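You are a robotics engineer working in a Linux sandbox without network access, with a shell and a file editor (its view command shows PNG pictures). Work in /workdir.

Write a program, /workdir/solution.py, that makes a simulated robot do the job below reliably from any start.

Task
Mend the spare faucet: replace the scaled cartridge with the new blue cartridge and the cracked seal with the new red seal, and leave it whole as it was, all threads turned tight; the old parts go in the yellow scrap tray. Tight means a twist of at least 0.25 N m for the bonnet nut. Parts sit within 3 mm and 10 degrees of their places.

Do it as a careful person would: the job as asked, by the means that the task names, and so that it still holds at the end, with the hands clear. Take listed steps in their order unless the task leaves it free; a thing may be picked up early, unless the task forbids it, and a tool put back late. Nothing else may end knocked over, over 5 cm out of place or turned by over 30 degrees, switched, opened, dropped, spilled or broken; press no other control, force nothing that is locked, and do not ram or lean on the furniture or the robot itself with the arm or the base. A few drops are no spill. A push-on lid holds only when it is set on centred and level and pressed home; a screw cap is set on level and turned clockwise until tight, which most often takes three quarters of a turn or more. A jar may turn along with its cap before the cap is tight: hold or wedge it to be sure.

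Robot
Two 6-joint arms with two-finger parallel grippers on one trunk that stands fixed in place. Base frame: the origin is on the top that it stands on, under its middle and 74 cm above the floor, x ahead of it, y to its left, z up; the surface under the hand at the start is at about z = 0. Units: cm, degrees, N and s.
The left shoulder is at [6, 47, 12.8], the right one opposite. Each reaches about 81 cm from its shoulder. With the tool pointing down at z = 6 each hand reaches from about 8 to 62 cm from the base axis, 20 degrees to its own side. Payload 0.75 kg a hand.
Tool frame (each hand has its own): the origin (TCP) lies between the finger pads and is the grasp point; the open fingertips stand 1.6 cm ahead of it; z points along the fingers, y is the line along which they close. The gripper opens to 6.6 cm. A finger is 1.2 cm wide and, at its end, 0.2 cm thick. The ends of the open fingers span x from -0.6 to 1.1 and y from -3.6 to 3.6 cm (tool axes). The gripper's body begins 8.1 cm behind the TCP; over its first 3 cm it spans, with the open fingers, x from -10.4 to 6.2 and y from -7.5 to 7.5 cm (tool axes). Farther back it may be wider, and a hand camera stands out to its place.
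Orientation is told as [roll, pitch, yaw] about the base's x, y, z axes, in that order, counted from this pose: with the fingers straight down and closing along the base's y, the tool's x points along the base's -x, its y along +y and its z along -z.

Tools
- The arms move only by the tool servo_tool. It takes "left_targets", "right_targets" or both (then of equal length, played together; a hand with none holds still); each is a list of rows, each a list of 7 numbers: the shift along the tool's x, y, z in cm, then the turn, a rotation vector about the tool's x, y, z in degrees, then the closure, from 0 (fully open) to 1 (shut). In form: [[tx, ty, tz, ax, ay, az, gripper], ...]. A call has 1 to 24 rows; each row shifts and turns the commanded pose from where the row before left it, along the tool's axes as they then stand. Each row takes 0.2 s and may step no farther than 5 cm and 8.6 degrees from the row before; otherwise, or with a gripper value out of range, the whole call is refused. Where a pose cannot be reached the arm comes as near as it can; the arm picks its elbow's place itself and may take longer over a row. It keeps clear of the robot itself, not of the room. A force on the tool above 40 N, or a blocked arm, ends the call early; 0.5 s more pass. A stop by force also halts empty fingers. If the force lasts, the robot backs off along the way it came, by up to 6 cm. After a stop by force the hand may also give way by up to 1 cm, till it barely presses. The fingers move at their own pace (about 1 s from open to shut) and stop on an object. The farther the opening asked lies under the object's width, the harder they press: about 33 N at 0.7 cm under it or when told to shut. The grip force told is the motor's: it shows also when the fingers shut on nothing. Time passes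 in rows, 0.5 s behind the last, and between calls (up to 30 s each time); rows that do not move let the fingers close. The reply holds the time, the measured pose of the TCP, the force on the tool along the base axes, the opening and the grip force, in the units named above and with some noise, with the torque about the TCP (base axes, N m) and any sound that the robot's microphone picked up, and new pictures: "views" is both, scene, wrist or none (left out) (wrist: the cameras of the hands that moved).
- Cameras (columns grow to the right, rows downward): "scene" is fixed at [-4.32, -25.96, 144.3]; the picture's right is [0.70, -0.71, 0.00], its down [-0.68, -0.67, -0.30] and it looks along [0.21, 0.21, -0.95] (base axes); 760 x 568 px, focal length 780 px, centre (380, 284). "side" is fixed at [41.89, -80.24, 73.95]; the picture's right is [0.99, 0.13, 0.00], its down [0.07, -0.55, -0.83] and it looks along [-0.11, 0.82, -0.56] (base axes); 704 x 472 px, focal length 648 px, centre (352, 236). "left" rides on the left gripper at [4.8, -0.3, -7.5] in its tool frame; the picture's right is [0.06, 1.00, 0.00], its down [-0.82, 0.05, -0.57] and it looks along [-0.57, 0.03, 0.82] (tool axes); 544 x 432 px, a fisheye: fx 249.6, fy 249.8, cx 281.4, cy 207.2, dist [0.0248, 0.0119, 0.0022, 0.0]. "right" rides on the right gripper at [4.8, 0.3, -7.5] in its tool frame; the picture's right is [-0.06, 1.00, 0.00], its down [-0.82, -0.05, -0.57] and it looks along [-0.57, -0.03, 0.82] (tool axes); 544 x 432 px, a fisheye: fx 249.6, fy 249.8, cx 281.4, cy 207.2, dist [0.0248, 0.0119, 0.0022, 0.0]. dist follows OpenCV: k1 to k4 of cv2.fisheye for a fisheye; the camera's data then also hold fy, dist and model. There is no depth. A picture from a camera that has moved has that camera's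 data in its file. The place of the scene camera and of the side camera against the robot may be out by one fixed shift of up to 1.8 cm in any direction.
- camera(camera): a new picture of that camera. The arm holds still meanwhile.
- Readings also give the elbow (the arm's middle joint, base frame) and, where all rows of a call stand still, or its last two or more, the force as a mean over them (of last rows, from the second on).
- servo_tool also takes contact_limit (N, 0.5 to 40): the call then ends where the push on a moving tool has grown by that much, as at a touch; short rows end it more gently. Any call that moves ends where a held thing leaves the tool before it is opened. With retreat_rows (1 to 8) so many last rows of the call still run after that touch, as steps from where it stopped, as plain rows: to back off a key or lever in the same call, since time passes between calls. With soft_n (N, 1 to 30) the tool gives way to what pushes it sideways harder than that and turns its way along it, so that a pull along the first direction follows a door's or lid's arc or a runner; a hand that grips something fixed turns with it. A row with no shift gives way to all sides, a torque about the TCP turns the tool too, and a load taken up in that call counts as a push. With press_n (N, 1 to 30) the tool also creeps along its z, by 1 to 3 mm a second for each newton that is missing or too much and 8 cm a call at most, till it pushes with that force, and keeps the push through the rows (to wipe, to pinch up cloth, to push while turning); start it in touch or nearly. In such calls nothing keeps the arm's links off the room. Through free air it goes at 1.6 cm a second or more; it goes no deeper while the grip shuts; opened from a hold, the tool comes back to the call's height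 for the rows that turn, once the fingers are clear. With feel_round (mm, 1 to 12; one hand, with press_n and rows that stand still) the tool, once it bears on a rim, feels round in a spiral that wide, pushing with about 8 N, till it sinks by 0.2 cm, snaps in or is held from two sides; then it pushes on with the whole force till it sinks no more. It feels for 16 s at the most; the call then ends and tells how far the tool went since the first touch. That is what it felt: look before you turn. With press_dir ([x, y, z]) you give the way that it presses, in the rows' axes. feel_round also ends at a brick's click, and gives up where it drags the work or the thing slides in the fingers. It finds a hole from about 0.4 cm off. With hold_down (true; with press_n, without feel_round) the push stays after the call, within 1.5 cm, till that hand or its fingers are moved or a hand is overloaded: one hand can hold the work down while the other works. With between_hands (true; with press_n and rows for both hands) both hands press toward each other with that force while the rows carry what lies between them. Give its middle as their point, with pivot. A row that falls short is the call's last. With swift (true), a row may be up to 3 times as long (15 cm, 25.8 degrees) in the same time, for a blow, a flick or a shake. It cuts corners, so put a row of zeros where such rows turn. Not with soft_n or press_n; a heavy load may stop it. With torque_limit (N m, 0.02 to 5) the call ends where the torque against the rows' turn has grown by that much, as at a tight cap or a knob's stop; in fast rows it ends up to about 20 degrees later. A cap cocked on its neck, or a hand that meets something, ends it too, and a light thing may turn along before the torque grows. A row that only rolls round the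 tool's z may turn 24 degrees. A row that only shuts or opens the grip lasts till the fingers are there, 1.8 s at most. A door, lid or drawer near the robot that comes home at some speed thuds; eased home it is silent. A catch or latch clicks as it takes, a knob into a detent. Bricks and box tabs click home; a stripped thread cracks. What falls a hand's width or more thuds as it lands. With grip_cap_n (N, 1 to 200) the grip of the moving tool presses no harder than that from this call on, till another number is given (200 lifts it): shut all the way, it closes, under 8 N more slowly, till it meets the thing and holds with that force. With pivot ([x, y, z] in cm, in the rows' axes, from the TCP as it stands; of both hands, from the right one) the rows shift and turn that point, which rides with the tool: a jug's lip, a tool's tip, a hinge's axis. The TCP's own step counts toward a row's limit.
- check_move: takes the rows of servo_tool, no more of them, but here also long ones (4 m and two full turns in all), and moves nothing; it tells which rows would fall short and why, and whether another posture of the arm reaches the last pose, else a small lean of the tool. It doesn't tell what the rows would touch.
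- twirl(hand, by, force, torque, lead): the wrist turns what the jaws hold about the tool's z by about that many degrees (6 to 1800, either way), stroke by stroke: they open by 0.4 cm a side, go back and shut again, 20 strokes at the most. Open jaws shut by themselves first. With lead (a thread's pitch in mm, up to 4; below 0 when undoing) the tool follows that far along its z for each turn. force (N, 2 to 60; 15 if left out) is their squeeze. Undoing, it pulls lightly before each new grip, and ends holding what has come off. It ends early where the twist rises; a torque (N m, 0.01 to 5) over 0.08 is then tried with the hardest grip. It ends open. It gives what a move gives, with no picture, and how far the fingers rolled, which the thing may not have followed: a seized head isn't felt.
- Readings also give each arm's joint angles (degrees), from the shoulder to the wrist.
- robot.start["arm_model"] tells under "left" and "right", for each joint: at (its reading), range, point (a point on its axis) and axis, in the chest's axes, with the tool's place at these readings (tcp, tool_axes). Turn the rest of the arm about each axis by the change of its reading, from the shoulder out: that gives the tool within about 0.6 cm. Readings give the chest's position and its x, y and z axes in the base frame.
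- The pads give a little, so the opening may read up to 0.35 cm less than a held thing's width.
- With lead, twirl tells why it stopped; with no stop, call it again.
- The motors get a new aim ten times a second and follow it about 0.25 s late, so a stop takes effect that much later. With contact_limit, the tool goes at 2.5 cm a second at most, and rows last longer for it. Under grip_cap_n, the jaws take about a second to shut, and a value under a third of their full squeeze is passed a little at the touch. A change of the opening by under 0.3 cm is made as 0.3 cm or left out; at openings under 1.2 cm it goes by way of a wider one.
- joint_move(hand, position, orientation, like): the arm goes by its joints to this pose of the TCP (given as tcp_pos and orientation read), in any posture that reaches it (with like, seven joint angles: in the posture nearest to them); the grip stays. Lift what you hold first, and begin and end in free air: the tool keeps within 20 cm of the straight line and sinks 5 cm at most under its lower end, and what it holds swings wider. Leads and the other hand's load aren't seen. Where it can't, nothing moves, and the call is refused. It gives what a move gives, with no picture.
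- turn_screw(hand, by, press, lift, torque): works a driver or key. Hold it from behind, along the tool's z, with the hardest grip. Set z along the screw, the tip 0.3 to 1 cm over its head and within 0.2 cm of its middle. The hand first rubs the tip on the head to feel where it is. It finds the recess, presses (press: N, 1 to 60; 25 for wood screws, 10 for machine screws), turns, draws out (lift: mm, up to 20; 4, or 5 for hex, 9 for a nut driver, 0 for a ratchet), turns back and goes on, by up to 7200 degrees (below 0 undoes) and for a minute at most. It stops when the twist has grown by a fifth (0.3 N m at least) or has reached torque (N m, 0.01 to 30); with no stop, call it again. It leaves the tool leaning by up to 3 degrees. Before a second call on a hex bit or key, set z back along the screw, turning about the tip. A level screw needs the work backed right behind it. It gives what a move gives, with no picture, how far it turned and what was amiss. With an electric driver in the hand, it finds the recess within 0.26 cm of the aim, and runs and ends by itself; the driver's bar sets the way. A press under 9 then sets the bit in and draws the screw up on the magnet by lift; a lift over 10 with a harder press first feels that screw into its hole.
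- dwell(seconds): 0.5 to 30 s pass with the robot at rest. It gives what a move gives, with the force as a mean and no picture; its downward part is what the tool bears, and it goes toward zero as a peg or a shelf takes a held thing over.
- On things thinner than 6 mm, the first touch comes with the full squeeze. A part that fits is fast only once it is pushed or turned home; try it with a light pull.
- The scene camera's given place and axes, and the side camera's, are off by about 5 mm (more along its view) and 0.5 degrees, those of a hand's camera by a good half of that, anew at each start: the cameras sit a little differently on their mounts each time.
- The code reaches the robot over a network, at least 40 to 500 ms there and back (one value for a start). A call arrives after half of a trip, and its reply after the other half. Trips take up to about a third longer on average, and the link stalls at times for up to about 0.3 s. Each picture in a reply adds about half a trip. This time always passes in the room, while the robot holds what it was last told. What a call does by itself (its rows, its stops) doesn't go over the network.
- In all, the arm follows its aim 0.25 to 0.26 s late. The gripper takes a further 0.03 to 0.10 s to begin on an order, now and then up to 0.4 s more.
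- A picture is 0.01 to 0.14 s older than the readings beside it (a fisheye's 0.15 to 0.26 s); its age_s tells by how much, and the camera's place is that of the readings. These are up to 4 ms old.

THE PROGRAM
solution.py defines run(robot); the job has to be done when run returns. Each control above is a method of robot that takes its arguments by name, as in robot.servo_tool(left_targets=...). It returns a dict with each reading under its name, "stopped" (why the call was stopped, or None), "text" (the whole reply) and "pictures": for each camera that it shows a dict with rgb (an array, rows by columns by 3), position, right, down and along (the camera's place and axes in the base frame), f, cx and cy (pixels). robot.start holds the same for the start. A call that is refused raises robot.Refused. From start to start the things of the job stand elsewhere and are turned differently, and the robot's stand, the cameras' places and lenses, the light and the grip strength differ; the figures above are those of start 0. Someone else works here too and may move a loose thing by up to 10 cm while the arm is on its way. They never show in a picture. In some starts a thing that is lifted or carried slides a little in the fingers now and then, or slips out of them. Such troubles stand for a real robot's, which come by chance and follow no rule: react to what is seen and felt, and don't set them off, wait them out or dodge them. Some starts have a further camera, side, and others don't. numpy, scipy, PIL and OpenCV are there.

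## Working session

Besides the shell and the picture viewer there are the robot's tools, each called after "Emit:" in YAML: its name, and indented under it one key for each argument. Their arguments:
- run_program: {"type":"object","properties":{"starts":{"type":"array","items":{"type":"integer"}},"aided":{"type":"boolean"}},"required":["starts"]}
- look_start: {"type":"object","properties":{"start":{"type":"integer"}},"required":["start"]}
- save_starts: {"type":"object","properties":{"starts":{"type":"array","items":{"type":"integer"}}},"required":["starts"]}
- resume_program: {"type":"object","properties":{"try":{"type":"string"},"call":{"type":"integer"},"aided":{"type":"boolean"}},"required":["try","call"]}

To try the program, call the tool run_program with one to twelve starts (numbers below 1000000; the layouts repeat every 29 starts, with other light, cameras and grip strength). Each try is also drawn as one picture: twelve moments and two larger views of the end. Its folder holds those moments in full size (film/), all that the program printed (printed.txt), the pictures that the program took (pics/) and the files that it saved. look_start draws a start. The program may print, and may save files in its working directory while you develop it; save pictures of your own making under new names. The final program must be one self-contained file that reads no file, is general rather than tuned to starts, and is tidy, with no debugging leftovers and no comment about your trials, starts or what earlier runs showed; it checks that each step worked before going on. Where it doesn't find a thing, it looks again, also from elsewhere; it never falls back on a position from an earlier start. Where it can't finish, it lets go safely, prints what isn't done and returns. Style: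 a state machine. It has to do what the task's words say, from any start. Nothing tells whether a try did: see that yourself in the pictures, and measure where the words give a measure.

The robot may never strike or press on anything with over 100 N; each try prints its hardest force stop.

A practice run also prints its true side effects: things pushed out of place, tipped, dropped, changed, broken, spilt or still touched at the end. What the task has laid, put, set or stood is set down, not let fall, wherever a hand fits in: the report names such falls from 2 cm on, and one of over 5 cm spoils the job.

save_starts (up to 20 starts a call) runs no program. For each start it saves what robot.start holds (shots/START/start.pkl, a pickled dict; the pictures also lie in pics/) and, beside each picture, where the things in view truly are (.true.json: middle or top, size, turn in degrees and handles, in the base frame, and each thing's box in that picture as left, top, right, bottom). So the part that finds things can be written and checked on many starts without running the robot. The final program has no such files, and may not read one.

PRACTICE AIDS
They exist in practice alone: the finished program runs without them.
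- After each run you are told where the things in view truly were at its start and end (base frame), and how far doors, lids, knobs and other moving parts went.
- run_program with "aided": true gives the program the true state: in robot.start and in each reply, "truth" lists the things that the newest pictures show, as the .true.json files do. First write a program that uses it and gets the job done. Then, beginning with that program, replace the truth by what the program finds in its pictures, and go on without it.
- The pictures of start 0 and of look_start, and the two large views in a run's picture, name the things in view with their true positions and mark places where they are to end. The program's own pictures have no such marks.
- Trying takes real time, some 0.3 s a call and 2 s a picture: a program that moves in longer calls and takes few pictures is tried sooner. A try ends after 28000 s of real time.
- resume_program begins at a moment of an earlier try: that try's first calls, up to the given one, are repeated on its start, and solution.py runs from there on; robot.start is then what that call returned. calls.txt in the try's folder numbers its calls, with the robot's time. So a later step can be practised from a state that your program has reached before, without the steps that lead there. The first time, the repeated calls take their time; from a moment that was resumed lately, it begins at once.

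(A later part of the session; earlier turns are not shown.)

```bash
cd /workdir; ls; wc -l src/*.py
```

```text
__pycache__
board.py
build.py
bundle.py
calib.py
calls.py
cmd_.py
data.py
dev_drop.py
dev_head.py
dev_tail.py
dims.pkl
dims.py
dims2.pkl
e1.py
e2.py
e3.py
e4.py
e5.py
e6.py
e7.py
ed.py
exp1.py
exp2.py
exp3.py
exp4.py
exp5.py
fake.py
fing.py
fr.py
kin.py
lg.py
lib.py
logs.py
mont.py
old
pics
plot.py
pr.py
pr2.py
pr3.py
pr4.py
pr5.py
pr6.py
pr7.py
pr8.py
pr9.py
runs
sec.sh
shots
show.sh
simarm.py
solution.py
src
start0
sysid.py
sysid2.py
t1.py
t10.py
t11.py
t12.py
t13.py
t14.py
t15.py
t16.py
t17.py
t18.py
t19.py
t2.py
t20.py
t21.py
t22.py
t23.py
t24.py
t25.py
t26.py
t27.py
t28.py
t29.py
t3.py
t30.py
t4.py
t5.py
t6.py
t7.py
vis.py
   281 src/a_base.py
   153 src/b_solids.py
   162 src/c_board.py
   321 src/d_arm.py
   338 src/e_bench.py
   455 src/f_hand.py
   310 src/g_job.py
  2020 total
```

```bash
cd /workdir; cat src/d_arm.py
```

```text
# ---------------------------------------------------------------- one arm

SHOULDER, ELBOW, WRIST = 1, 2, 4
JOINT_SETS = ([0, 0, 0, 1, 1, 1], [0, 1, 0, 1, 1, 1], [1, 0, 1, 1, 1, 1], [1, 1, 1, 1, 1, 1])
FINGERTIPS = grid([-0.2, 0.9], [-4.0, 4.0], [1.6])
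HAND_CORNERS = vec([0.5, -6.0, -0.9], [0.5, 6.0, -0.9], [6.4, 0, -7.0], [-10.4, 0, -8.1])
HAND_BODY = grid([-10.4, 6.2], [-7.5, 7.5], [-8.1, -20])


def falls_short(text):
    return any(float(cm) > 1.0 or float(turn) > 3 for cm, turn in re.findall(r"short by ([\d.]+) cm and ([\d.]+) deg", text))


class Arm:
    """Moves one hand in the work frame. It keeps an estimate of how the true pose differs from
    the one read (an offset for each joint and one for the shoulder), renewed by the pictures."""
    FRICTION = np.radians([0.15, 0.78, 0.42, 0.2, 0.28, 0.28])  # how far a joint trails its aim
    STIFFNESS, SLACK_TORQUE = 14600, vec(80, 20)  # of shoulder and elbow, in N cm
    PLAY = np.radians([0.2, 0.3, 0.3, 0.7, 0.7, 1.2])
    FIRST_DOUBT = np.diag(np.r_[np.radians([1.0, 0.7, 0.7, 2.5, 2.5, 2.5]), 2.0, 2.0, 0.5] ** 2)
    INWARD = 75  # how far the shoulder may swing toward the trunk

    def __init__(self, robot, side, frame, bench):
        self.robot, self.side, self.frame, self.bench = robot, side, frame, bench
        self.kin = Kinematics(robot.start, side)
        self.sign = 1 if side == "left" else -1
        self.easy = self.kin.limits + np.radians([4, -4])
        self.easy[0, 1], self.easy[2, 0], self.easy[4, 0] = np.radians([self.INWARD + 1, 15, 5])
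        self.error, self.doubt, self.strain = np.zeros(9), self.FIRST_DOUBT, np.zeros(6)
        self.closure, self.held, self.held_width, self.heard = 0.0, None, 0.0, ""
        self.mounts = []
        self._read(robot.start)
        self.seen_at = self.q

    def _read(self, reply):
        self.reply = reply
        rough = np.radians(reply[self.side + "_joint angles"])[Kinematics.JOINTS]
        self.q = self.kin.inverse(read_pose(reply, self.side), rough)[0]
        self.width = reply[self.side + "_width"]

    def pose(self, q=None):
        return self.frame.inverse() @ self.kin.forward((self.q if q is None else q) + self.error[:6])[0].plus(self.error[6:])

    def jacobian(self):
        J = self.kin.forward(self.q + self.error[:6])[1]
        return np.vstack([self.frame.R.T @ J[:3], self.frame.R.T @ J[3:]])

    def solve(self, pose, near):
        q, miss = self.kin.inverse((self.frame @ pose).plus(-self.error[6:]), near + self.error[:6])
        return q - self.error[:6], miss

    def shoulder(self):
        return self.frame.local(self.kin.points[1] + self.error[6:])

    def outward(self, p):
        """The heading from the shoulder to a point."""
        return bearing(p - self.shoulder())

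    def rolled(self):
        """The wrist's roll, counted anticlockwise from above."""
        return self.sign * np.degrees(self.q[5])

    def twist(self, pose):
        """About how far the wrist is rolled in a pose."""
        return wrap(pose.yaw - self.outward(pose.back(20).p))

    def posture(self, pose):
        """Joint angles for a pose, with the elbow up and the wrist bent down, and by how much they miss it."""
        q = self.kin.home.copy()
        q[0] = self.kin.axes[0, 2] * np.radians(self.outward(pose.back(20).p) + self.frame.yaw)
        q[5] = self.sign * np.radians(self.twist(pose))
        return self.solve(pose, q)

    def reaches(self, pose, spare=4):
        """Tells whether the arm takes the pose with so many degrees to spare in each joint."""
        q, miss = self.posture(pose)
        return miss < 0.05 and np.degrees(np.minimum(q - self.easy[:, 0], self.easy[:, 1] - q).min()) > spare

    def eased(self, pose):
        """The pose, leaned outward if the arm needs that to reach it."""
        across = rot_z(self.outward(pose.p)) @ vec(0, -1, 0)
        leaned = (Pose(pose.p, rot(np.radians(lean) * across) @ pose.R) for lean in (0, 7, 14, 22, 30))
        return next(filter(self.reaches, leaned), pose)

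    def may_pass(self, poses):
        """Tells whether the joints can follow through these poses and the robot lets them."""
        try:
            self.path(poses, 4.0)
        except Trouble:
            return False
        last, q, rows = self.kin.forward(self.q)[0], self.q, []
        for pose in poses:
            q = self.solve(pose, q)[0]
            step = last.inverse() @ self.kin.forward(q)[0]
            rows.append([float(v) for v in (*step.p, *np.degrees(rot_vector(step.R)), self.closure)])
            last = last @ step
        text = self.robot.check_move(**{self.side + "_targets": rows})["text"]
        NCALL[0] += 1; dbg("  check", poses[-1].p, text[:300])  # DEV
        return not falls_short(text)

    # ---- moving

    def send(self, rows, **options):
        """One call of the servo; tells whether it ran to its end."""
        rows = [[float(v) for v in row] for row in rows]
        self._read(self.robot.servo_tool(**{self.side + "_targets": rows}, **options))
        self.strain[[SHOULDER, ELBOW]] = self.felt_strain()
        logged(self, rows, options)  # DEV
        self.heard += " ".join(line for line in self.reply["text"].splitlines() if line.startswith("heard"))
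        part, stopped = self.held, self.reply["stopped"] or ""
        if part and (self.width < 0.6 * self.held_width or "left the tool" in stopped):
            part.pose, part.where, self.held = self.pose() @ part.pose, None, None
            raise Trouble("the %s slipped from the hand" % part.name)
        return not stopped and not falls_short(self.reply["text"])

    def felt_strain(self):
        """How far the aims of shoulder and elbow lie past these joints, by the force reading."""
        tool, J = self.kin.forward(self.q)
        levers = J[:3] + np.cross(J[3:].T, tool.back(20).p - tool.p).T
        return (self.SLACK_TORQUE - self.reply[self.side + "_wrist_force"] @ levers[:, [SHOULDER, ELBOW]]) / self.STIFFNESS

    def still(self, count):
        return [[0] * 6 + [self.closure]] * count

    def path(self, poses, step):
        """Joint angles along straight lines through the poses, one set for each row."""
        last, q, joints = self.pose(), self.q, []
        for pose in poses:
            change = pose.change_from(last)
            count = int(np.ceil(max(np.linalg.norm(change[:3]) / step, np.degrees(np.linalg.norm(change[3:])) / 7.5, 1)))
            for t in np.arange(1, count + 1) / count:
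                q, miss = self.solve(last.changed(t * change), q)
                joints.append(q)
            beyond = np.abs(q - self.kin.limits.mean(1)) > np.ptp(self.kin.limits, axis=1) / 2
            if miss > 1.0 or beyond.any() or q[0] > max(np.radians(self.INWARD), self.q[0] + 0.01):
                raise Trouble("the %s hand does not reach %s" % (self.side, np.round(pose.p, 1)))
            last = pose
        return joints

    def follow(self, joints, look=False, touching=False, insist=False, **options):
        """Runs through joint angles, aiming past each by what the joint's friction holds back; with `insist`, a joint
        that stuck gets more. A joint that is to stay is relieved of its strain. The strain that is left is reckoned
        from the aim, from the way each joint went and from the force."""
        start, last, lead, rows = self.q, self.q, np.zeros(6), []
        aim = self.kin.forward(self.q + self.strain)[0]
        for q in joints:
            moving, way = np.abs(q - last) > np.radians(0.04), np.sign(q - last)
            push = self.FRICTION + 0.5 * insist * np.clip(way * self.strain - self.FRICTION, 0, self.FRICTION)
            lead, last = np.where(moving, way * push, lead), np.where(moving, q, last)
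            before, aim = aim, self.kin.forward(last + lead)[0]
            step = before.inverse() @ aim
            turn = rot_vector(step.R)
            parts = int(max(np.linalg.norm(step.p) / 4.95, np.degrees(np.linalg.norm(turn)) / 8.55)) + 1
            rows += [[*step.p @ rot(turn * k / parts) / parts, *np.degrees(turn / parts), self.closure] for k in range(parts)]
        rows += self.still(2 * look)
        self.strain = np.zeros(6)
        for k in range(0, len(rows), 24):
            if not self.send(rows[k:k + 24], **options, **({"views": "wrist"} if look and k + 24 >= len(rows) else {})):
                return False
        aimed, went = last + lead - self.q, self.q - start
        far = np.abs(np.subtract(joints, start)).max(0) > np.radians(2.5)
        shown = np.where(far, lead, np.where(np.abs(went) > np.radians(0.1), np.sign(went) * self.FRICTION, aimed))
        shown = aimed.copy() if touching else np.clip(shown, -1.5 * self.FRICTION, 1.5 * self.FRICTION)
        shown[[SHOULDER, ELBOW]] = self.felt_strain()
        self.strain = np.where(far.any() and not touching, shown, (aimed + shown) / 2)
        return True

    def unload(self):
        """Stops the hand from bearing on what it touches."""
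        if np.any(np.abs(self.strain) > 1.3 * self.FRICTION):
            self.follow([self.q])

    def move(self, *poses, step=4.0, look=False):
        """Goes through the poses; with `look` it returns a view from the last one."""
        for _ in range(2):
            if self.follow(self.path(poses, step), look):
                return self.look(self.reply["pictures"][self.side]) if look else None
            if "left the tool" not in (self.reply["stopped"] or ""):
                break
        raise Trouble("the %s hand was held up on its way" % self.side)

    def route(self, goal):
        """Poses that lead up over all that stands in the way, across with the joints turning evenly, and down."""
        now, things = self.pose(), self.bench.obstacles()
        load = np.vstack([FINGERTIPS, HAND_CORNERS] + ([self.held.pose.place(self.held.points)] if self.held else []))
        way = np.vstack([np.linspace(now.p, goal.p, 8)] + [self.pose(q).p for q in np.linspace(self.q, self.posture(goal)[0], 12)])
        top = things[level_length(things[:, None] - way).min(1) < 13, 2].max(initial=6) + 0.8

        def lifted(pose):
            height = top - (load @ pose.R[2]).min()
            return self.eased(pose.at_height(height)) if height > pose.p[2] + 0.2 else pose

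        first, last = lifted(now), lifted(goal)
        start, end = self.solve(first, self.q)[0], self.posture(last)[0]
        count = int((np.degrees(np.abs(end - start)) / [20, 30, 30, 40, 40, 60]).max()) + 1
        across = [lifted(self.pose(q)) for q in np.linspace(start, end, count + 1)[1:-1]]
        return [first] * (first is not now) + across + [last] * (last is not goal) + [goal]

    def travel(self, goal, look=False):
        return self.move(*self.route(goal), look=look)

    def rest(self):
        """Withdraws to the arm's own side."""
        now = self.frame @ self.pose()
        if now.p[1] * self.sign < 38 or now.p[2] < 22:
            self.travel(self.frame.inverse() @ Pose(vec(24, 42 * self.sign, 26), attitude(0)))

    def settle(self, pose, tolerance=0.07, depth=0.15, tries=4):
        """Corrects the pose by small steps, with as few of the large joints as will do, since these stick most."""
        scale = vec(tolerance, tolerance, depth, *np.radians([1.0, 1.0, 1.2]))
        for k in range(tries):
            miss, J = pose.change_from(self.pose()) / scale, self.jacobian() / scale[:, None]
            dbg("  settle", miss[:3] * scale[:3], np.degrees(miss[3:] * scale[3:]))  # DEV
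            if np.abs(miss).max() <= 1:
                break
            for joints in JOINT_SETS:
                step = np.linalg.lstsq(J * joints, miss, rcond=None)[0]
                if np.abs(J @ step - miss).max() < 0.7:
                    break
            if not self.follow([self.q + step], insist=k > 0):
                raise Trouble("the %s hand was held up" % self.side)
        dbg("  settled", pose.p - self.pose().p)  # DEV

    def arc(self, joint, distance, way=UP):
        """The steps by which one joint alone goes a distance along `way`. At the faucet's height the shoulder takes
        the hand straight up or down; the wrist, which is the finest, takes a leaning hand inward as it sinks."""
        step = np.eye(6)[joint] * distance / (way @ self.jacobian()[:3, joint])
        return np.outer(np.linspace(0, 1, 2 + int(abs(distance) / 0.35))[1:], step)

    def swing(self, joint, distance, **options):
        self.follow(self.q + self.arc(joint, distance), **options)

    def lower(self, z):
        """Sinks to a height by short swings of the shoulder."""
        for k in range(7):
            above = self.pose().p[2] - z
            dbg("  lower", self.pose().p, "%.2f" % above)  # DEV
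            if above < 0.1:
                break
            self.swing(SHOULDER, -min(above - 0.03, 0.3), insist=k > 0)

    def sink(self, pose, stride=0.9):
        """Goes down to the pose in short stages, or till something holds the hand up; returns how far it stays above."""
        for _ in range(14):
            before = self.pose().p[2]
            stage = max(pose.p[2], before - stride)
            if before - stage < 0.08:
                break
            self.follow(self.path([pose.at_height(stage)], 0.35), touching=True, contact_limit=22)
            dbg("  sink", pose.at_height(stage).p - self.pose().p)  # DEV
            if before - self.pose().p[2] < 0.4 * (before - stage):
                break
        self.unload()
        return self.pose().p[2] - pose.p[2]

    def press(self, force, **options):
        self.send(self.still(7), press_n=force, press_dir=[float(v) for v in -UP @ self.pose().R], **options)

    def grip(self, width, **options):
        self.closure = float(np.clip(1 - width / FULL_OPEN, 0, 1))
        self.send(self.still(1), **options)
        return self.width

    def roll(self, angle, rows=1, look=False, **options):
        """Rolls the wrist to an angle; tells whether it got there."""
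        turn = self.rolled() - angle
        rows = max(rows, int(abs(turn) / 23.9) + 1)
        shown = {"views": "wrist"} if look else {}
        return self.send([[0, 0, 0, 0, 0, turn / rows, self.closure]] * rows + self.still(2 * look), **options, **shown)

    # ---- seeing

    def look(self, picture=None):
        """A view posed in the work frame, whose landmarks have renewed the arm's error and the faucet's place."""
        if picture is None:
            reply = self.robot.camera(camera=self.side)
            logged_picture(self, reply)  # DEV
            picture = reply["pictures"][self.side]
        view = View(picture)
        given = read_pose(self.reply, self.side).inverse() @ view.pose
        if self.held is None and len(self.mounts) < 7 and self.width > 3:
            position, quality = fit_mount(view.posed(given), self.width)
            self.mounts += [position] * int(quality > 0.3 or not self.mounts)
            self.mount = Pose(np.median(self.mounts, 0), given.R)
            dbg("  mount", self.side, position, round(quality, 2), self.width)  # DEV
        view.mask_hand(self.mount, self.width)
        travel = np.abs(self.q - self.seen_at)
        drift = np.r_[0.6 * np.minimum(travel, self.PLAY) + np.radians(0.03), [0.01 + 0.05 * travel[:3].max()] * 3]
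        self.doubt, self.seen_at = self.doubt + np.diag(drift ** 2), self.q
        view.pose = self.pose() @ self.mount
        view.marks = self._use_landmarks(view) if view.pose.p[2] > 14 else np.zeros(3)
        view.pose = self.pose() @ self.mount
        logged_look(self, view, picture)  # DEV
        return view

    def _use_landmarks(self, view):
        """Where too few landmarks fit, the error is sought afresh. Returns how many of each kind were used."""
        J, hand = self.jacobian(), self.pose()
        A = np.block([[J[:3] + np.cross(J[3:].T, view.pose.p - hand.p).T, self.frame.R.T], [J[3:], np.zeros((3, 3))]])
        cover = self.bench.loose_bulk() + (self.held.bulk(hand) if self.held else Solid())
        fit = fit_landmarks(view, A @ self.doubt @ A.T, self.bench.faucet, cover)
        if fit.marks.sum() < 0.6 * fit.expected:
            afresh = fit_landmarks(view, A @ (self.doubt + 2 * self.FIRST_DOUBT) @ A.T, self.bench.faucet, cover)
            dbg("  AFRESH", fit.marks, fit.expected, afresh.marks, afresh.expected)  # DEV
            if afresh.marks[0] > 50 and afresh.marks.sum() > max(90, 0.75 * afresh.expected):
                fit, self.doubt = afresh, self.doubt + 2 * self.FIRST_DOUBT
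        spread, change, marks = A @ self.doubt @ A.T, fit.camera.change_from(view.pose), fit.marks
        surprise = change @ np.linalg.solve(spread + np.diag(np.r_[[0.1] * 3, np.radians([0.3] * 3)] ** 2), change)
        dbg("  marks", self.side, marks, "change", change[:3], np.degrees(change[3:]), "of", fit.expected, "surprise %.1f" % surprise)  # DEV
        if marks.sum() < 30:
            return np.zeros(3)
        if surprise > 25:
            self.doubt = self.doubt + np.diag(np.r_[self.PLAY, 0.1, 0.1, 0.1] ** 2)
            return np.zeros(3)
        self.error = self.error + self.doubt @ A.T @ np.linalg.solve(spread, change)
        self.doubt = np.linalg.inv(np.linalg.inv(self.doubt) + A.T @ fit.told @ A)
        if marks[1:].sum() > 20:
            self.bench.faucet = fit.faucet
        return marks
```

```bash
cd /workdir; cat src/f_hand.py
```

```text
# ---------------------------------------------------------------- handling the parts

def clearance(tool, opening, things):
    """How far the points stay from the hand, taken as boxes (x from, x to, half width, z from, z to),
    and how far its body stays from the board and from the leaflet that leans behind that."""
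    half = opening / 2
    x0, x1, wide, z0, z1 = vec([-0.5, 1.0, half + 0.8, 0.6, 1.6], [-0.8, 1.2, half + 1.8, -0.9, 0.6],
                               [-1.5, 1.8, half + 3.0, -2.8, -0.9], [-2.5, 2.5, half + 4.2, -8.1, -2.8],
                               [2.5, 6.4, 2.2, -8.1, -7.0], [-10.4, 6.2, 7.5, -18.0, -8.1], [-6, 6, 6, -26, -18]).T
    x, y, z = tool.local(things[level_length(things - tool.back(10).p) < 17]).T[..., None]
    gaps = np.maximum([np.maximum(x0 - x, x - x1), np.abs(y) - wide, np.maximum(z0 - z, z - z1)], 0)
    floor, wall = tool.place(HAND_CORNERS)[:, 2] - BOARD[4], BOARD[1] + 3 - tool.place(HAND_BODY) @ vec(1, 0, -0.35)
    return min(np.sqrt((gaps ** 2).sum(0).min(initial=99)), floor.min(), wall.min())


class Hand(Arm):
    """An arm that finds, takes, sets down and fits parts."""

    def lean(self):
        """How far the tool has to lean to reach over the faucet."""
        return float(np.clip(20 + 1.8 * (level_length(self.bench.faucet.p - self.shoulder()) - 55), 20, 36))

    def facing(self):
        return self.outward(self.bench.faucet.p) - self.bench.faucet.yaw

    def working_grasps(self, part):
        """The grasps by which a part goes on or off the faucet. The first one leaves a round part turned as it was."""
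        headings = {LEVER: [0], CARTRIDGE: [-90 * self.sign]}.get(part.solid, self.facing() + np.arange(0, 360, 15))
        return [part.grasp(heading, self.lean()) for heading in headings]

    def hover(self, tool):
        return next((tool.back(distance) for distance in (8.5, 6.5) if self.reaches(tool.back(distance))), tool.back(4.5))

    def choose(self, options, opening, but=None, merits=None, spare=4):
        """Each option is a list of tool poses. Returns the index of the one with the most room and the least twist
        among those that the arm can reach, or None."""
        things = self.bench.obstacles(but)
        rooms = np.array([min(clearance(tool, opening, things) for tool in tools) for tools in options])
        twists = np.array([max(abs(self.twist(tool)) for tool in tools) for tools in options])
        ranks = np.minimum(rooms, 1.5) - 0.005 * twists + (0 if merits is None else np.array(merits))
        refusals = 0
        for k in np.argsort(-ranks):
            tools = options[k]
            if rooms[k] > 0.1 and refusals < 12 and all(self.reaches(tool.back(up), spare) for tool in tools for up in (0, 5)):
                if self.may_pass(self.route(tools[0].back(5)) + tools[:1]):
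                    dbg("  chose", k, "of", len(options), "room %.1f twist %.0f" % (rooms[k], twists[k]))  # DEV
                    return k
                refusals += 1
        return None

    # ---- looking

    def viewpoint(self, p, distance, turn=0):
        """A tool pose that looks down onto a place, or None."""
        tools = [Pose(vec(p[0], p[1], 2), attitude(self.outward(p) + turn + swing, lean)).back(distance + more)
                 for more in (0, 5, 10) for lean in (10, 25, 40) for swing in (0, -30, 30, -60, 60)]
        k = self.choose([[tool] for tool in tools], FULL_OPEN + 3, merits=-0.1 * np.arange(len(tools)))
        return None if k is None else tools[k]

    def overlook(self, p, distance, turn=0):
        tool = self.viewpoint(p, distance, turn)
        if tool is None:
            raise Trouble("the %s hand gets no view of %s" % (self.side, np.round(p[:2])))
        return self.travel(tool, look=True)

    def over_faucet(self):
        """A view of the faucet from close above."""
        tool = self.bench.axis() @ Pose(UP * 16, attitude(self.facing(), self.lean()))
        view = self.travel(tool.back(4), look=True)
        self.renew(view)
        return view

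    def renew(self, view):
        """Sights the held part and the faucet."""
        if self.held and not self.bench.sight_held(view, self):
            raise Trouble("the %s is not seen in the hand" % self.held.name)
        if not self.bench.sight_faucet(view, self.held.bulk(self.pose()) if self.held else Solid()):
            raise Trouble("the faucet is not seen where it was")

    def find(self, part):
        """Looks for a part where it was last, then round about from two sides, then over this hand's side of the bench."""
        bench, last = self.bench, [part.pose.place(part.middle)] if part.pose else []
        note("find " + part.name, self)  # DEV
        self.closure, part.beyond = 0.0, None
        if last and level_length(last[0] - bench.faucet.p) < 7:
            view = self.over_faucet()
            if part.solid is SEAL:
                foot, share = part.seat, bench.sight_seal(view, part)
            else:
                foot, share = bench.gauge(view, part, part.seat, bench.top(), slack=3.0)
            if share > 0.33:
                part.where, part.pose = "faucet", upright(z=foot)
                return
        if last and self.confirm(part, last[0]):
            return
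        areas = [vec(x, y * self.sign, 0) for x, y in ((0, 18), (-14, 20), (-4, 34), (-14, 0), (8, 0), (0, -16))]
        for centre, turn in [(p, turn) for p in last for turn in (-40, 40)] + [(p, 0) for p in areas]:
            tool = self.viewpoint(centre, 22, turn)
            if tool is None:
                continue
            view = self.travel(tool, look=True)
            leads = bench.tinted_spots([view], part) if part.new else []
            if any(self.confirm(part, lead) for lead in leads):
                return
            pose, share = bench.search(view, part, centre, 12)
            if share > 0.3 and self.confirm(part, pose.place(part.middle)):
                return
        part.beyond = self.side
        raise Trouble("the %s hand does not find the %s" % (self.side, part.name))

    def confirm(self, part, p):
        """Looks for a part at a place from close by; tells whether it is there."""
        tool = self.viewpoint(p, 9 + part.height)
        pose, share = self.bench.search(self.travel(tool, look=True), part, p, 3) if tool else (None, 0.0)
        if share > 0.45:
            part.where, part.pose = "loose", pose
        return share > 0.45

    def find_tray(self):
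        tray = self.bench.tray
        for centre, turn in [(tray.pose.p, turn) for turn in (0, 50) if tray.pose] + [(vec(x, 20, 0), 0) for x in (6, -6)]:
            if self.bench.search_tray(self.overlook(centre, 19, turn)):
                return
        raise Trouble("the tray is not to be found")

    def find_lug(self, part):
        """Looks at a standing cartridge from side after side till its lug stands out, and turns the part's pose to it."""
        sightings, nearest = [], self.outward(part.pose.p) - part.pose.yaw
        for heading in sorted(range(0, 360, 90), key=lambda heading: abs(wrap(heading - nearest))):
            tools = [part.pose @ part.grasp(heading, lean).back(distance) for distance in (3.5, 6) for lean in (25, 15)]
            k = self.choose([[tool] for tool in tools], part.opening, part, -0.3 * np.arange(len(tools)))
            if k is not None:
                self.closure = 1 - part.opening / FULL_OPEN
                view = self.travel(tools[k], look=True)
                self.sight(view, part)
                sightings += [(self.bench.sight_lug(view, part.pose @ upright(yaw=yaw)), yaw) for yaw in (heading - 90, heading + 90)]
                if max(sightings)[0] > 0.22:
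                    break
        part.pose = part.pose @ upright(yaw=max(sightings, default=(0, 0))[1])

    def sight(self, view, part):
        """Renews the place of a part that the hand is making for."""
        if part.where == "faucet":
            self.renew(view)
        elif not self.bench.sight_loose(view, part):
            part.where = None
            raise Trouble("the %s is not where it was" % part.name)

    # ---- taking and setting down

    def off_ground(self, tool):
        """The pose, raised as far as it takes to keep the fingertips out of the ground."""
        tips = tool.place(FINGERTIPS * [1, 0, 1])
        return tool.plus(max(self.bench.ground(tips[0]) - tips[:, 2].min(), 0) * UP)

    def choose_grasp(self, part, grasps):
        """The best of the grasps for a loose part, the first one if there is little between them, or None."""
        tools = [self.off_ground(part.pose @ grasp) for grasp in grasps]
        k = self.choose([[tool] for tool in tools], part.opening, part, 0.5 * (np.arange(len(tools)) == 0))
        return None if k is None else part.pose.inverse() @ tools[k]

    def approach(self, part, grasp):
        """Brings the open hand to a grasp, sighting the part twice on the way."""
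        self.closure = 1 - part.opening / FULL_OPEN
        self.sight(self.travel(self.hover(self.bench.pose_of(part) @ grasp), look=True), part)
        self.sight(self.move((self.bench.pose_of(part) @ grasp).back(2.8), look=True), part)
        self.move(self.bench.pose_of(part) @ grasp, step=1.0)
        self.settle(self.bench.pose_of(part) @ grasp, 0.12)

    def seize(self, part, grasp, least, most):
        """Shuts the hand, which then holds the part if the width is within these bounds. Returns the width."""
        pose, nominal = self.bench.pose_of(part), grasp.inverse()
        shift = self.pose().local(pose.p) - nominal.p
        width = self.grip(0, grip_cap_n=part.squeeze)
        note("seized " + part.name, self)  # DEV
        if least < width < most:
            part.where, part.pose = "hand", nominal.plus(shift * [1, 0, 1])
            part.up, part.detour, part.wanted, part.fell = pose.R[2], False, [], True
            self.held, self.held_width = part, width
        else:
            self.grip(part.opening)
        return width

    def take(self, part, grasp):
        if grasp is None:
            part.where, part.beyond = None, self.side
            raise Trouble("the %s hand cannot get at the %s" % (self.side, part.name))
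        point, width = part.grip(grasp)
        try:
            self.approach(part, grasp)
            if part.where == "loose" and part.standing(part.pose.R[2]).place(point)[2] < 0.7 and not on_peg(part.pose.p):
                self.sink(self.pose().plus(-0.7 * UP), 0.35)
            self.seize(part, grasp, max(width - 0.6, 0.25), width + 0.4)
        finally:
            if part.where == "loose":
                part.where = None
        if self.held is None:
            part.where, part.pose = None, self.bench.pose_of(part)
            self.move(self.pose().back(4))
            raise Trouble("the %s was missed" % part.name)

    def peel(self, seal, cartridge):
        """Lifts a seal off the cartridge, which is just as wide. The leaning fingers feel their way down, so that
        their lowest corners pinch the seal alone; a short lift shows whether the cartridge stays."""
        bench, R = self.bench, attitude(self.facing(), max(self.lean(), 30))
        stood = seal.pose

        def grasp(height):
            return Pose(rot_z(self.facing()) @ vec(0.1, 0, height) - R @ TIP, R)

        def reach(height):
            tool = bench.axis() @ stood @ grasp(height)
            self.grip(3.7)
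            for _ in range(3):
                self.settle(tool, 0.17, 0.14)
                self.swing(WRIST, tool.p[2] - self.pose().p[2])
                if -0.4 < (self.pose().p - tool.p) @ rot_z(tool.yaw)[:, 0] < 0.24:
                    break
            note("reached %.2f: %s" % (height, self.pose().p - tool.p), self)  # DEV
            return height + self.pose().p[2] - tool.p[2]

        self.approach(seal, grasp(0.7))
        self.renew(self.look())
        for height in np.arange(0.6, -0.7, -0.12):
            top = reach(height)
            if self.grip(2.3, grip_cap_n=seal.squeeze) > 2.55:
                break
        for depth in vec(0.18, 0.06, -0.06) + 0.08 * seal.fell:
            self.seize(seal, grasp(reach(top - depth)), 2.55, 3.2)
            if self.held is None:
                break
            start = self.pose().p[2]
            self.swing(SHOULDER, 1.8)
            view = self.look()
            bench.sight_held(view, self)
            foot, share = bench.gauge(view, cartridge, cartridge.seat, cartridge.seat + 1.8, seal.bulk(self.pose()))
            if foot - cartridge.seat < 0.5 * (self.pose().p[2] - start) or share < 0.2:
                return self.pull_off()
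            self.lower(start + 0.1)
            self.release("faucet")
            seal.pose = stood
        seal.where, seal.pose = None, bench.pose_of(seal)
        raise Trouble("the %s does not come off alone" % seal.name)

    def carried(self):
        return self.pose() @ self.held.pose

    def raise_by(self, height, step=0.7):
        view = self.move(self.pose().plus(height * UP), step=step, look=True)
        self.bench.sight_held(view, self)
        return view

    def pull_off(self):
        """Draws the held part straight up off the faucet."""
        self.raise_by(self.bench.top() + 1.0 - self.carried().p[2])
        note("pulled off", self)  # DEV

    def take_off(self, part):
        self.take(part, self.working_grasps(part)[0])
        self.pull_off()

    def release(self, where):
        """Opens the hand; the part stays on the faucet or loose."""
        part, pose, self.held = self.held, self.carried(), None
        part.where, part.pose = where, upright(z=self.bench.axis().local(pose.p)[2]) if where == "faucet" else pose
        self.grip(part.opening)

    def choose_place(self, spots, up, grasps):
        """The best pose for the held part on one of the spots at which all these grasps can be made, or None."""
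        part, bench = self.held, self.bench
        stance, things = part.stance(up), cKDTree(bench.obstacles()[:, :2])
        others = np.array([bench.faucet.p] + [other.pose.p for other in bench.at("loose")])
        places, merits = [], []
        for p in spots:
            for swing in range(-150, 151, 30):
                place = upright(*p, self.outward(p) + swing - (stance @ grasps[-1]).yaw) @ stance
                points = place.place(part.points)
                room = things.query(points[:, :2])[0].min()
                on_table = not inside(BOARD, points, -0.6).any()
                if room > 0.6 and (bench.in_tray(points).all() if bench.in_tray(p) else on_table or inside(BOARD, points, 0.3).all()):
                    places.append(place)
                    apart, far = level_length(others - p).min(), level_length(p - self.shoulder())
                    merits.append(0.5 * min(room, 2.0) + 0.04 * min(apart, 12) - 0.05 * max(far - 44, 0) - 2 * on_table)
        options = [[self.off_ground(place @ grasp) for grasp in grasps] for place in places]
        k = self.choose(options, part.opening, merits=merits, spare=10) if places else None
        return None if k is None else places[k]

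    def put(self, spots):
        """Sets the held part down on the best of the spots."""
        part, bench = self.held, self.bench
        grasp = part.pose.inverse()
        plans = [(part.up, [grasp, wanted]) for wanted in part.wanted] + [(part.up, [grasp]), (self.carried().R[2], [grasp])]
        place = next(filter(None, (self.choose_place(spots, *plan) for plan in plans)), None)
        if place is None:
            raise Trouble("there is no room to set the %s down" % part.name)
        view = self.travel(self.eased((place @ grasp).plus(7 * UP)), look=True)
        bench.sight_held(view, self)
        if bench.in_tray(place.p):
            place = bench.tray.pose.inverse() @ place
            if not bench.sight_loose(view, bench.tray):
                raise Trouble("the tray is not where it was")
            place = bench.tray.pose @ place
        bench.snags.append(place.place(part.middle))
        tool = self.off_ground(place @ part.pose.inverse())
        self.move(tool.plus(0.9 * UP), step=2.0)
        self.settle(tool.plus(0.9 * UP), 0.25, 0.4, tries=2)
        part.fell = False
        if self.sink(tool.plus(-0.4 * UP), 0.65) > 1.1:
            part.fell = True
            raise Trouble("the %s does not come down on its spot" % part.name)
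        note("down " + part.name, self)  # DEV
        bench.snags.pop()
        self.release("loose")
        part.pose = place.plus((part.pose.p - place.p) * [1, 1, 0])
        if not bench.sight_loose(self.move(self.pose().back(5), step=2.0, look=True), part, 0.3):
            part.where = None

    # ---- fitting

    def fitting(self, foot, outward=0.0):
        """The tool's pose that holds the part upright over the faucet's axis, with its foot at this height."""
        held = self.held.pose.inverse()
        if not -5 < np.degrees(np.arctan2(-held.R[2, 0], -held.R[2, 2])) < 48:
            raise Trouble("the %s has turned in the fingers" % self.held.name)
        place = rot_z(self.facing()) @ vec(outward, 0, foot)
        return self.bench.axis() @ upright(*place, 0 if self.held.symmetry else self.facing() - held.yaw) @ held

    def gone_in(self):
        """Tells by a new view whether the held part has gone into its place."""
        self.renew(self.look())
        foot = self.bench.axis().local(self.carried().p)
        dbg("  foot", foot)  # DEV
        return foot[2] < self.held.sunk and level_length(foot) < 0.5

    def centre(self, foot, outward, tolerance):
        for tries_left in range(3, -1, -1):
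            goal = self.fitting(foot, outward)
            miss = (goal @ self.held.pose).p - self.carried().p
            dbg("  centre", foot, -miss)  # DEV
            slack = tolerance + 0.2 * (tries_left == 0)
            if level_length(miss) < slack and abs(miss[2]) < 0.15 + 1.5 * slack:
                return
            if tries_left:
                self.settle(goal, 0.6 * tolerance, 0.1 + tolerance, tries=3)
                self.renew(self.look())
        raise Trouble("the %s does not come to rest over the faucet" % self.held.name)

    def come_over(self, outward=0.0):
        """Brings the held part in over the faucet, and down to just above where it has to enter."""
        entry, clear = self.held.entry, self.bench.top() + 1.2
        self.renew(self.travel(self.fitting(clear + 0.3, -4), look=True))
        self.settle(self.fitting(clear + 0.1, -4), 0.6, 0.4, tries=2)
        for foot in np.linspace(clear, entry + 1.1, 1 + int((clear - entry + 1.8) / 3.3)):
            self.renew(self.move(self.fitting(foot), step=1.2, look=True))
            self.centre(foot, 0.0, 0.2)
        self.centre(entry + 0.45, outward, 0.08)

    def fit(self):
        """Lowers the held part onto the faucet till it has gone in, and lets it go there."""
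        part = self.held
        self.come_over()
        self.swing(SHOULDER, -1.25, touching=True, contact_limit=22)
        note("nodded " + part.name, self)  # DEV
        self.sink(self.fitting(part.sunk - 0.9))
        note("sunk " + part.name, self)  # DEV
        for options in (dict(force=8), dict(force=12, feel_round=4), None):
            if self.gone_in():
                self.press(6)
                return self.release("faucet")
            if options:
                self.press(**options)
                note("pressed %s" % options, self)  # DEV
        raise Trouble("the %s does not go onto the faucet" % part.name)

    def slip_over(self):
        """Works the held seal over the cartridge's collar: its far side dips in first, and drawn inward it
        lets the near side follow."""
        seal = self.held
        self.come_over(0.25)
        lift, inward = self.fitting(0).p[2], -rot_z(self.facing())[:, 0]
        self.lower(lift + seal.entry - 0.1)
        note("hooked %s" % self.bench.axis().local(self.carried().p), self)  # DEV
        draw = self.arc(WRIST, (self.fitting(0, -0.4).p - self.pose().p) @ inward, inward)
        drop = self.arc(SHOULDER, lift + seal.sunk - self.pose(self.q + draw[-1]).p[2])
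        self.follow(self.q + np.vstack([draw, draw[-1], draw[-1] + drop]), touching=True)
        note("lowered %s" % self.bench.axis().local(self.carried().p), self)  # DEV
        self.release("faucet")

    def tamp(self, part, opening, force):
        """Presses a part home from above with the fingertips. They give way outward under the load,
        the less so the more upright they are."""
        spot = rot_z(self.facing()) @ vec(-0.007 * force, 0, part.pose.p[2] + part.height)

        def touching(lean, height):
            R = attitude(self.facing(), lean)
            return self.bench.axis() @ Pose(spot + height * UP - R @ TIP, R)

        lean = next((lean for lean in range(0, 36, 4) if self.reaches(touching(lean, 1.5), 6)), 36)
        self.renew(self.move(self.pose().at_height(touching(lean, 1.5).p[2]), touching(lean, 1.2), step=1.5, look=True))
        self.grip(opening, grip_cap_n=200)
        self.settle(touching(lean, 0.6), 0.12, 0.35)
        self.swing(SHOULDER, touching(lean, -0.2).p[2] - self.pose().p[2], contact_limit=22)
        self.press(force)
        note("tamped %s %d" % (part.name, force), self)  # DEV
        self.move(self.eased(self.pose().plus((1.5 + force / 12) * UP)), step=0.7)
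        note("unloaded", self)  # DEV
        self.closure = 0.0

    def proud(self, part):
        """Backs off, and returns how far a part on the faucet stands above its seat."""
        view = self.over_faucet()
        foot, share = self.bench.gauge(view, part, part.seat, part.sunk + 0.6)
        if share < 0.27:
            foot, share = self.bench.gauge(view, part, part.seat, part.sunk + 0.6, slack=3.0)
        if share < 0.27:
            part.where, part.pose = None, self.bench.pose_of(part)
            raise Trouble("the %s is not seen on the faucet" % part.name)
        part.pose = upright(z=foot)
        return foot - part.seat

    # ---- turning the nut

    def above_nut(self):
        """Poses from which the hand comes down round the nut, straightening as it goes."""
        return [self.bench.axis() @ Pose(UP * z, attitude(self.facing(), lean)) for z, lean in ((18.5, 15), (15.0, 4), (12.6, 0))]

    def enter_nut(self):
        self.closure = 1 - self.bench.nut.opening / FULL_OPEN
        self.renew(self.travel(self.above_nut()[0], look=True))
        self.move(*self.above_nut()[1:], step=1.5)

    def leave_nut(self):
        self.grip(self.bench.nut.opening)
        self.roll(0)
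        self.move(*self.above_nut()[1::-1], step=1.5)

    def regrip_nut(self, angle):
        """Opens, rolls the wrist to the angle, centres it and grips anew; returns the height of the nut's foot."""
        nut = self.bench.nut
        if self.closure > 0.99:
            self.grip(nut.opening)
        if not self.roll(angle, look=True):
            raise Trouble("the hand does not roll freely round the nut")
        view = self.look(self.reply["pictures"][self.side])
        self.renew(view)
        foot, share = self.bench.gauge(view, nut, nut.pose.p[2], nut.pose.p[2])
        if share > 0.3:
            nut.pose = upright(z=foot)
        self.settle(Pose(self.above_nut()[2].p, attitude(self.pose().yaw)), 0.1, 0.3, tries=2)
        if abs(self.grip(0, grip_cap_n=200) + 0.1 - nut.width) > 0.5:
            raise Trouble("the nut is not between the fingers")
        note("regripped", self)  # DEV
        return nut.pose.p[2]
```

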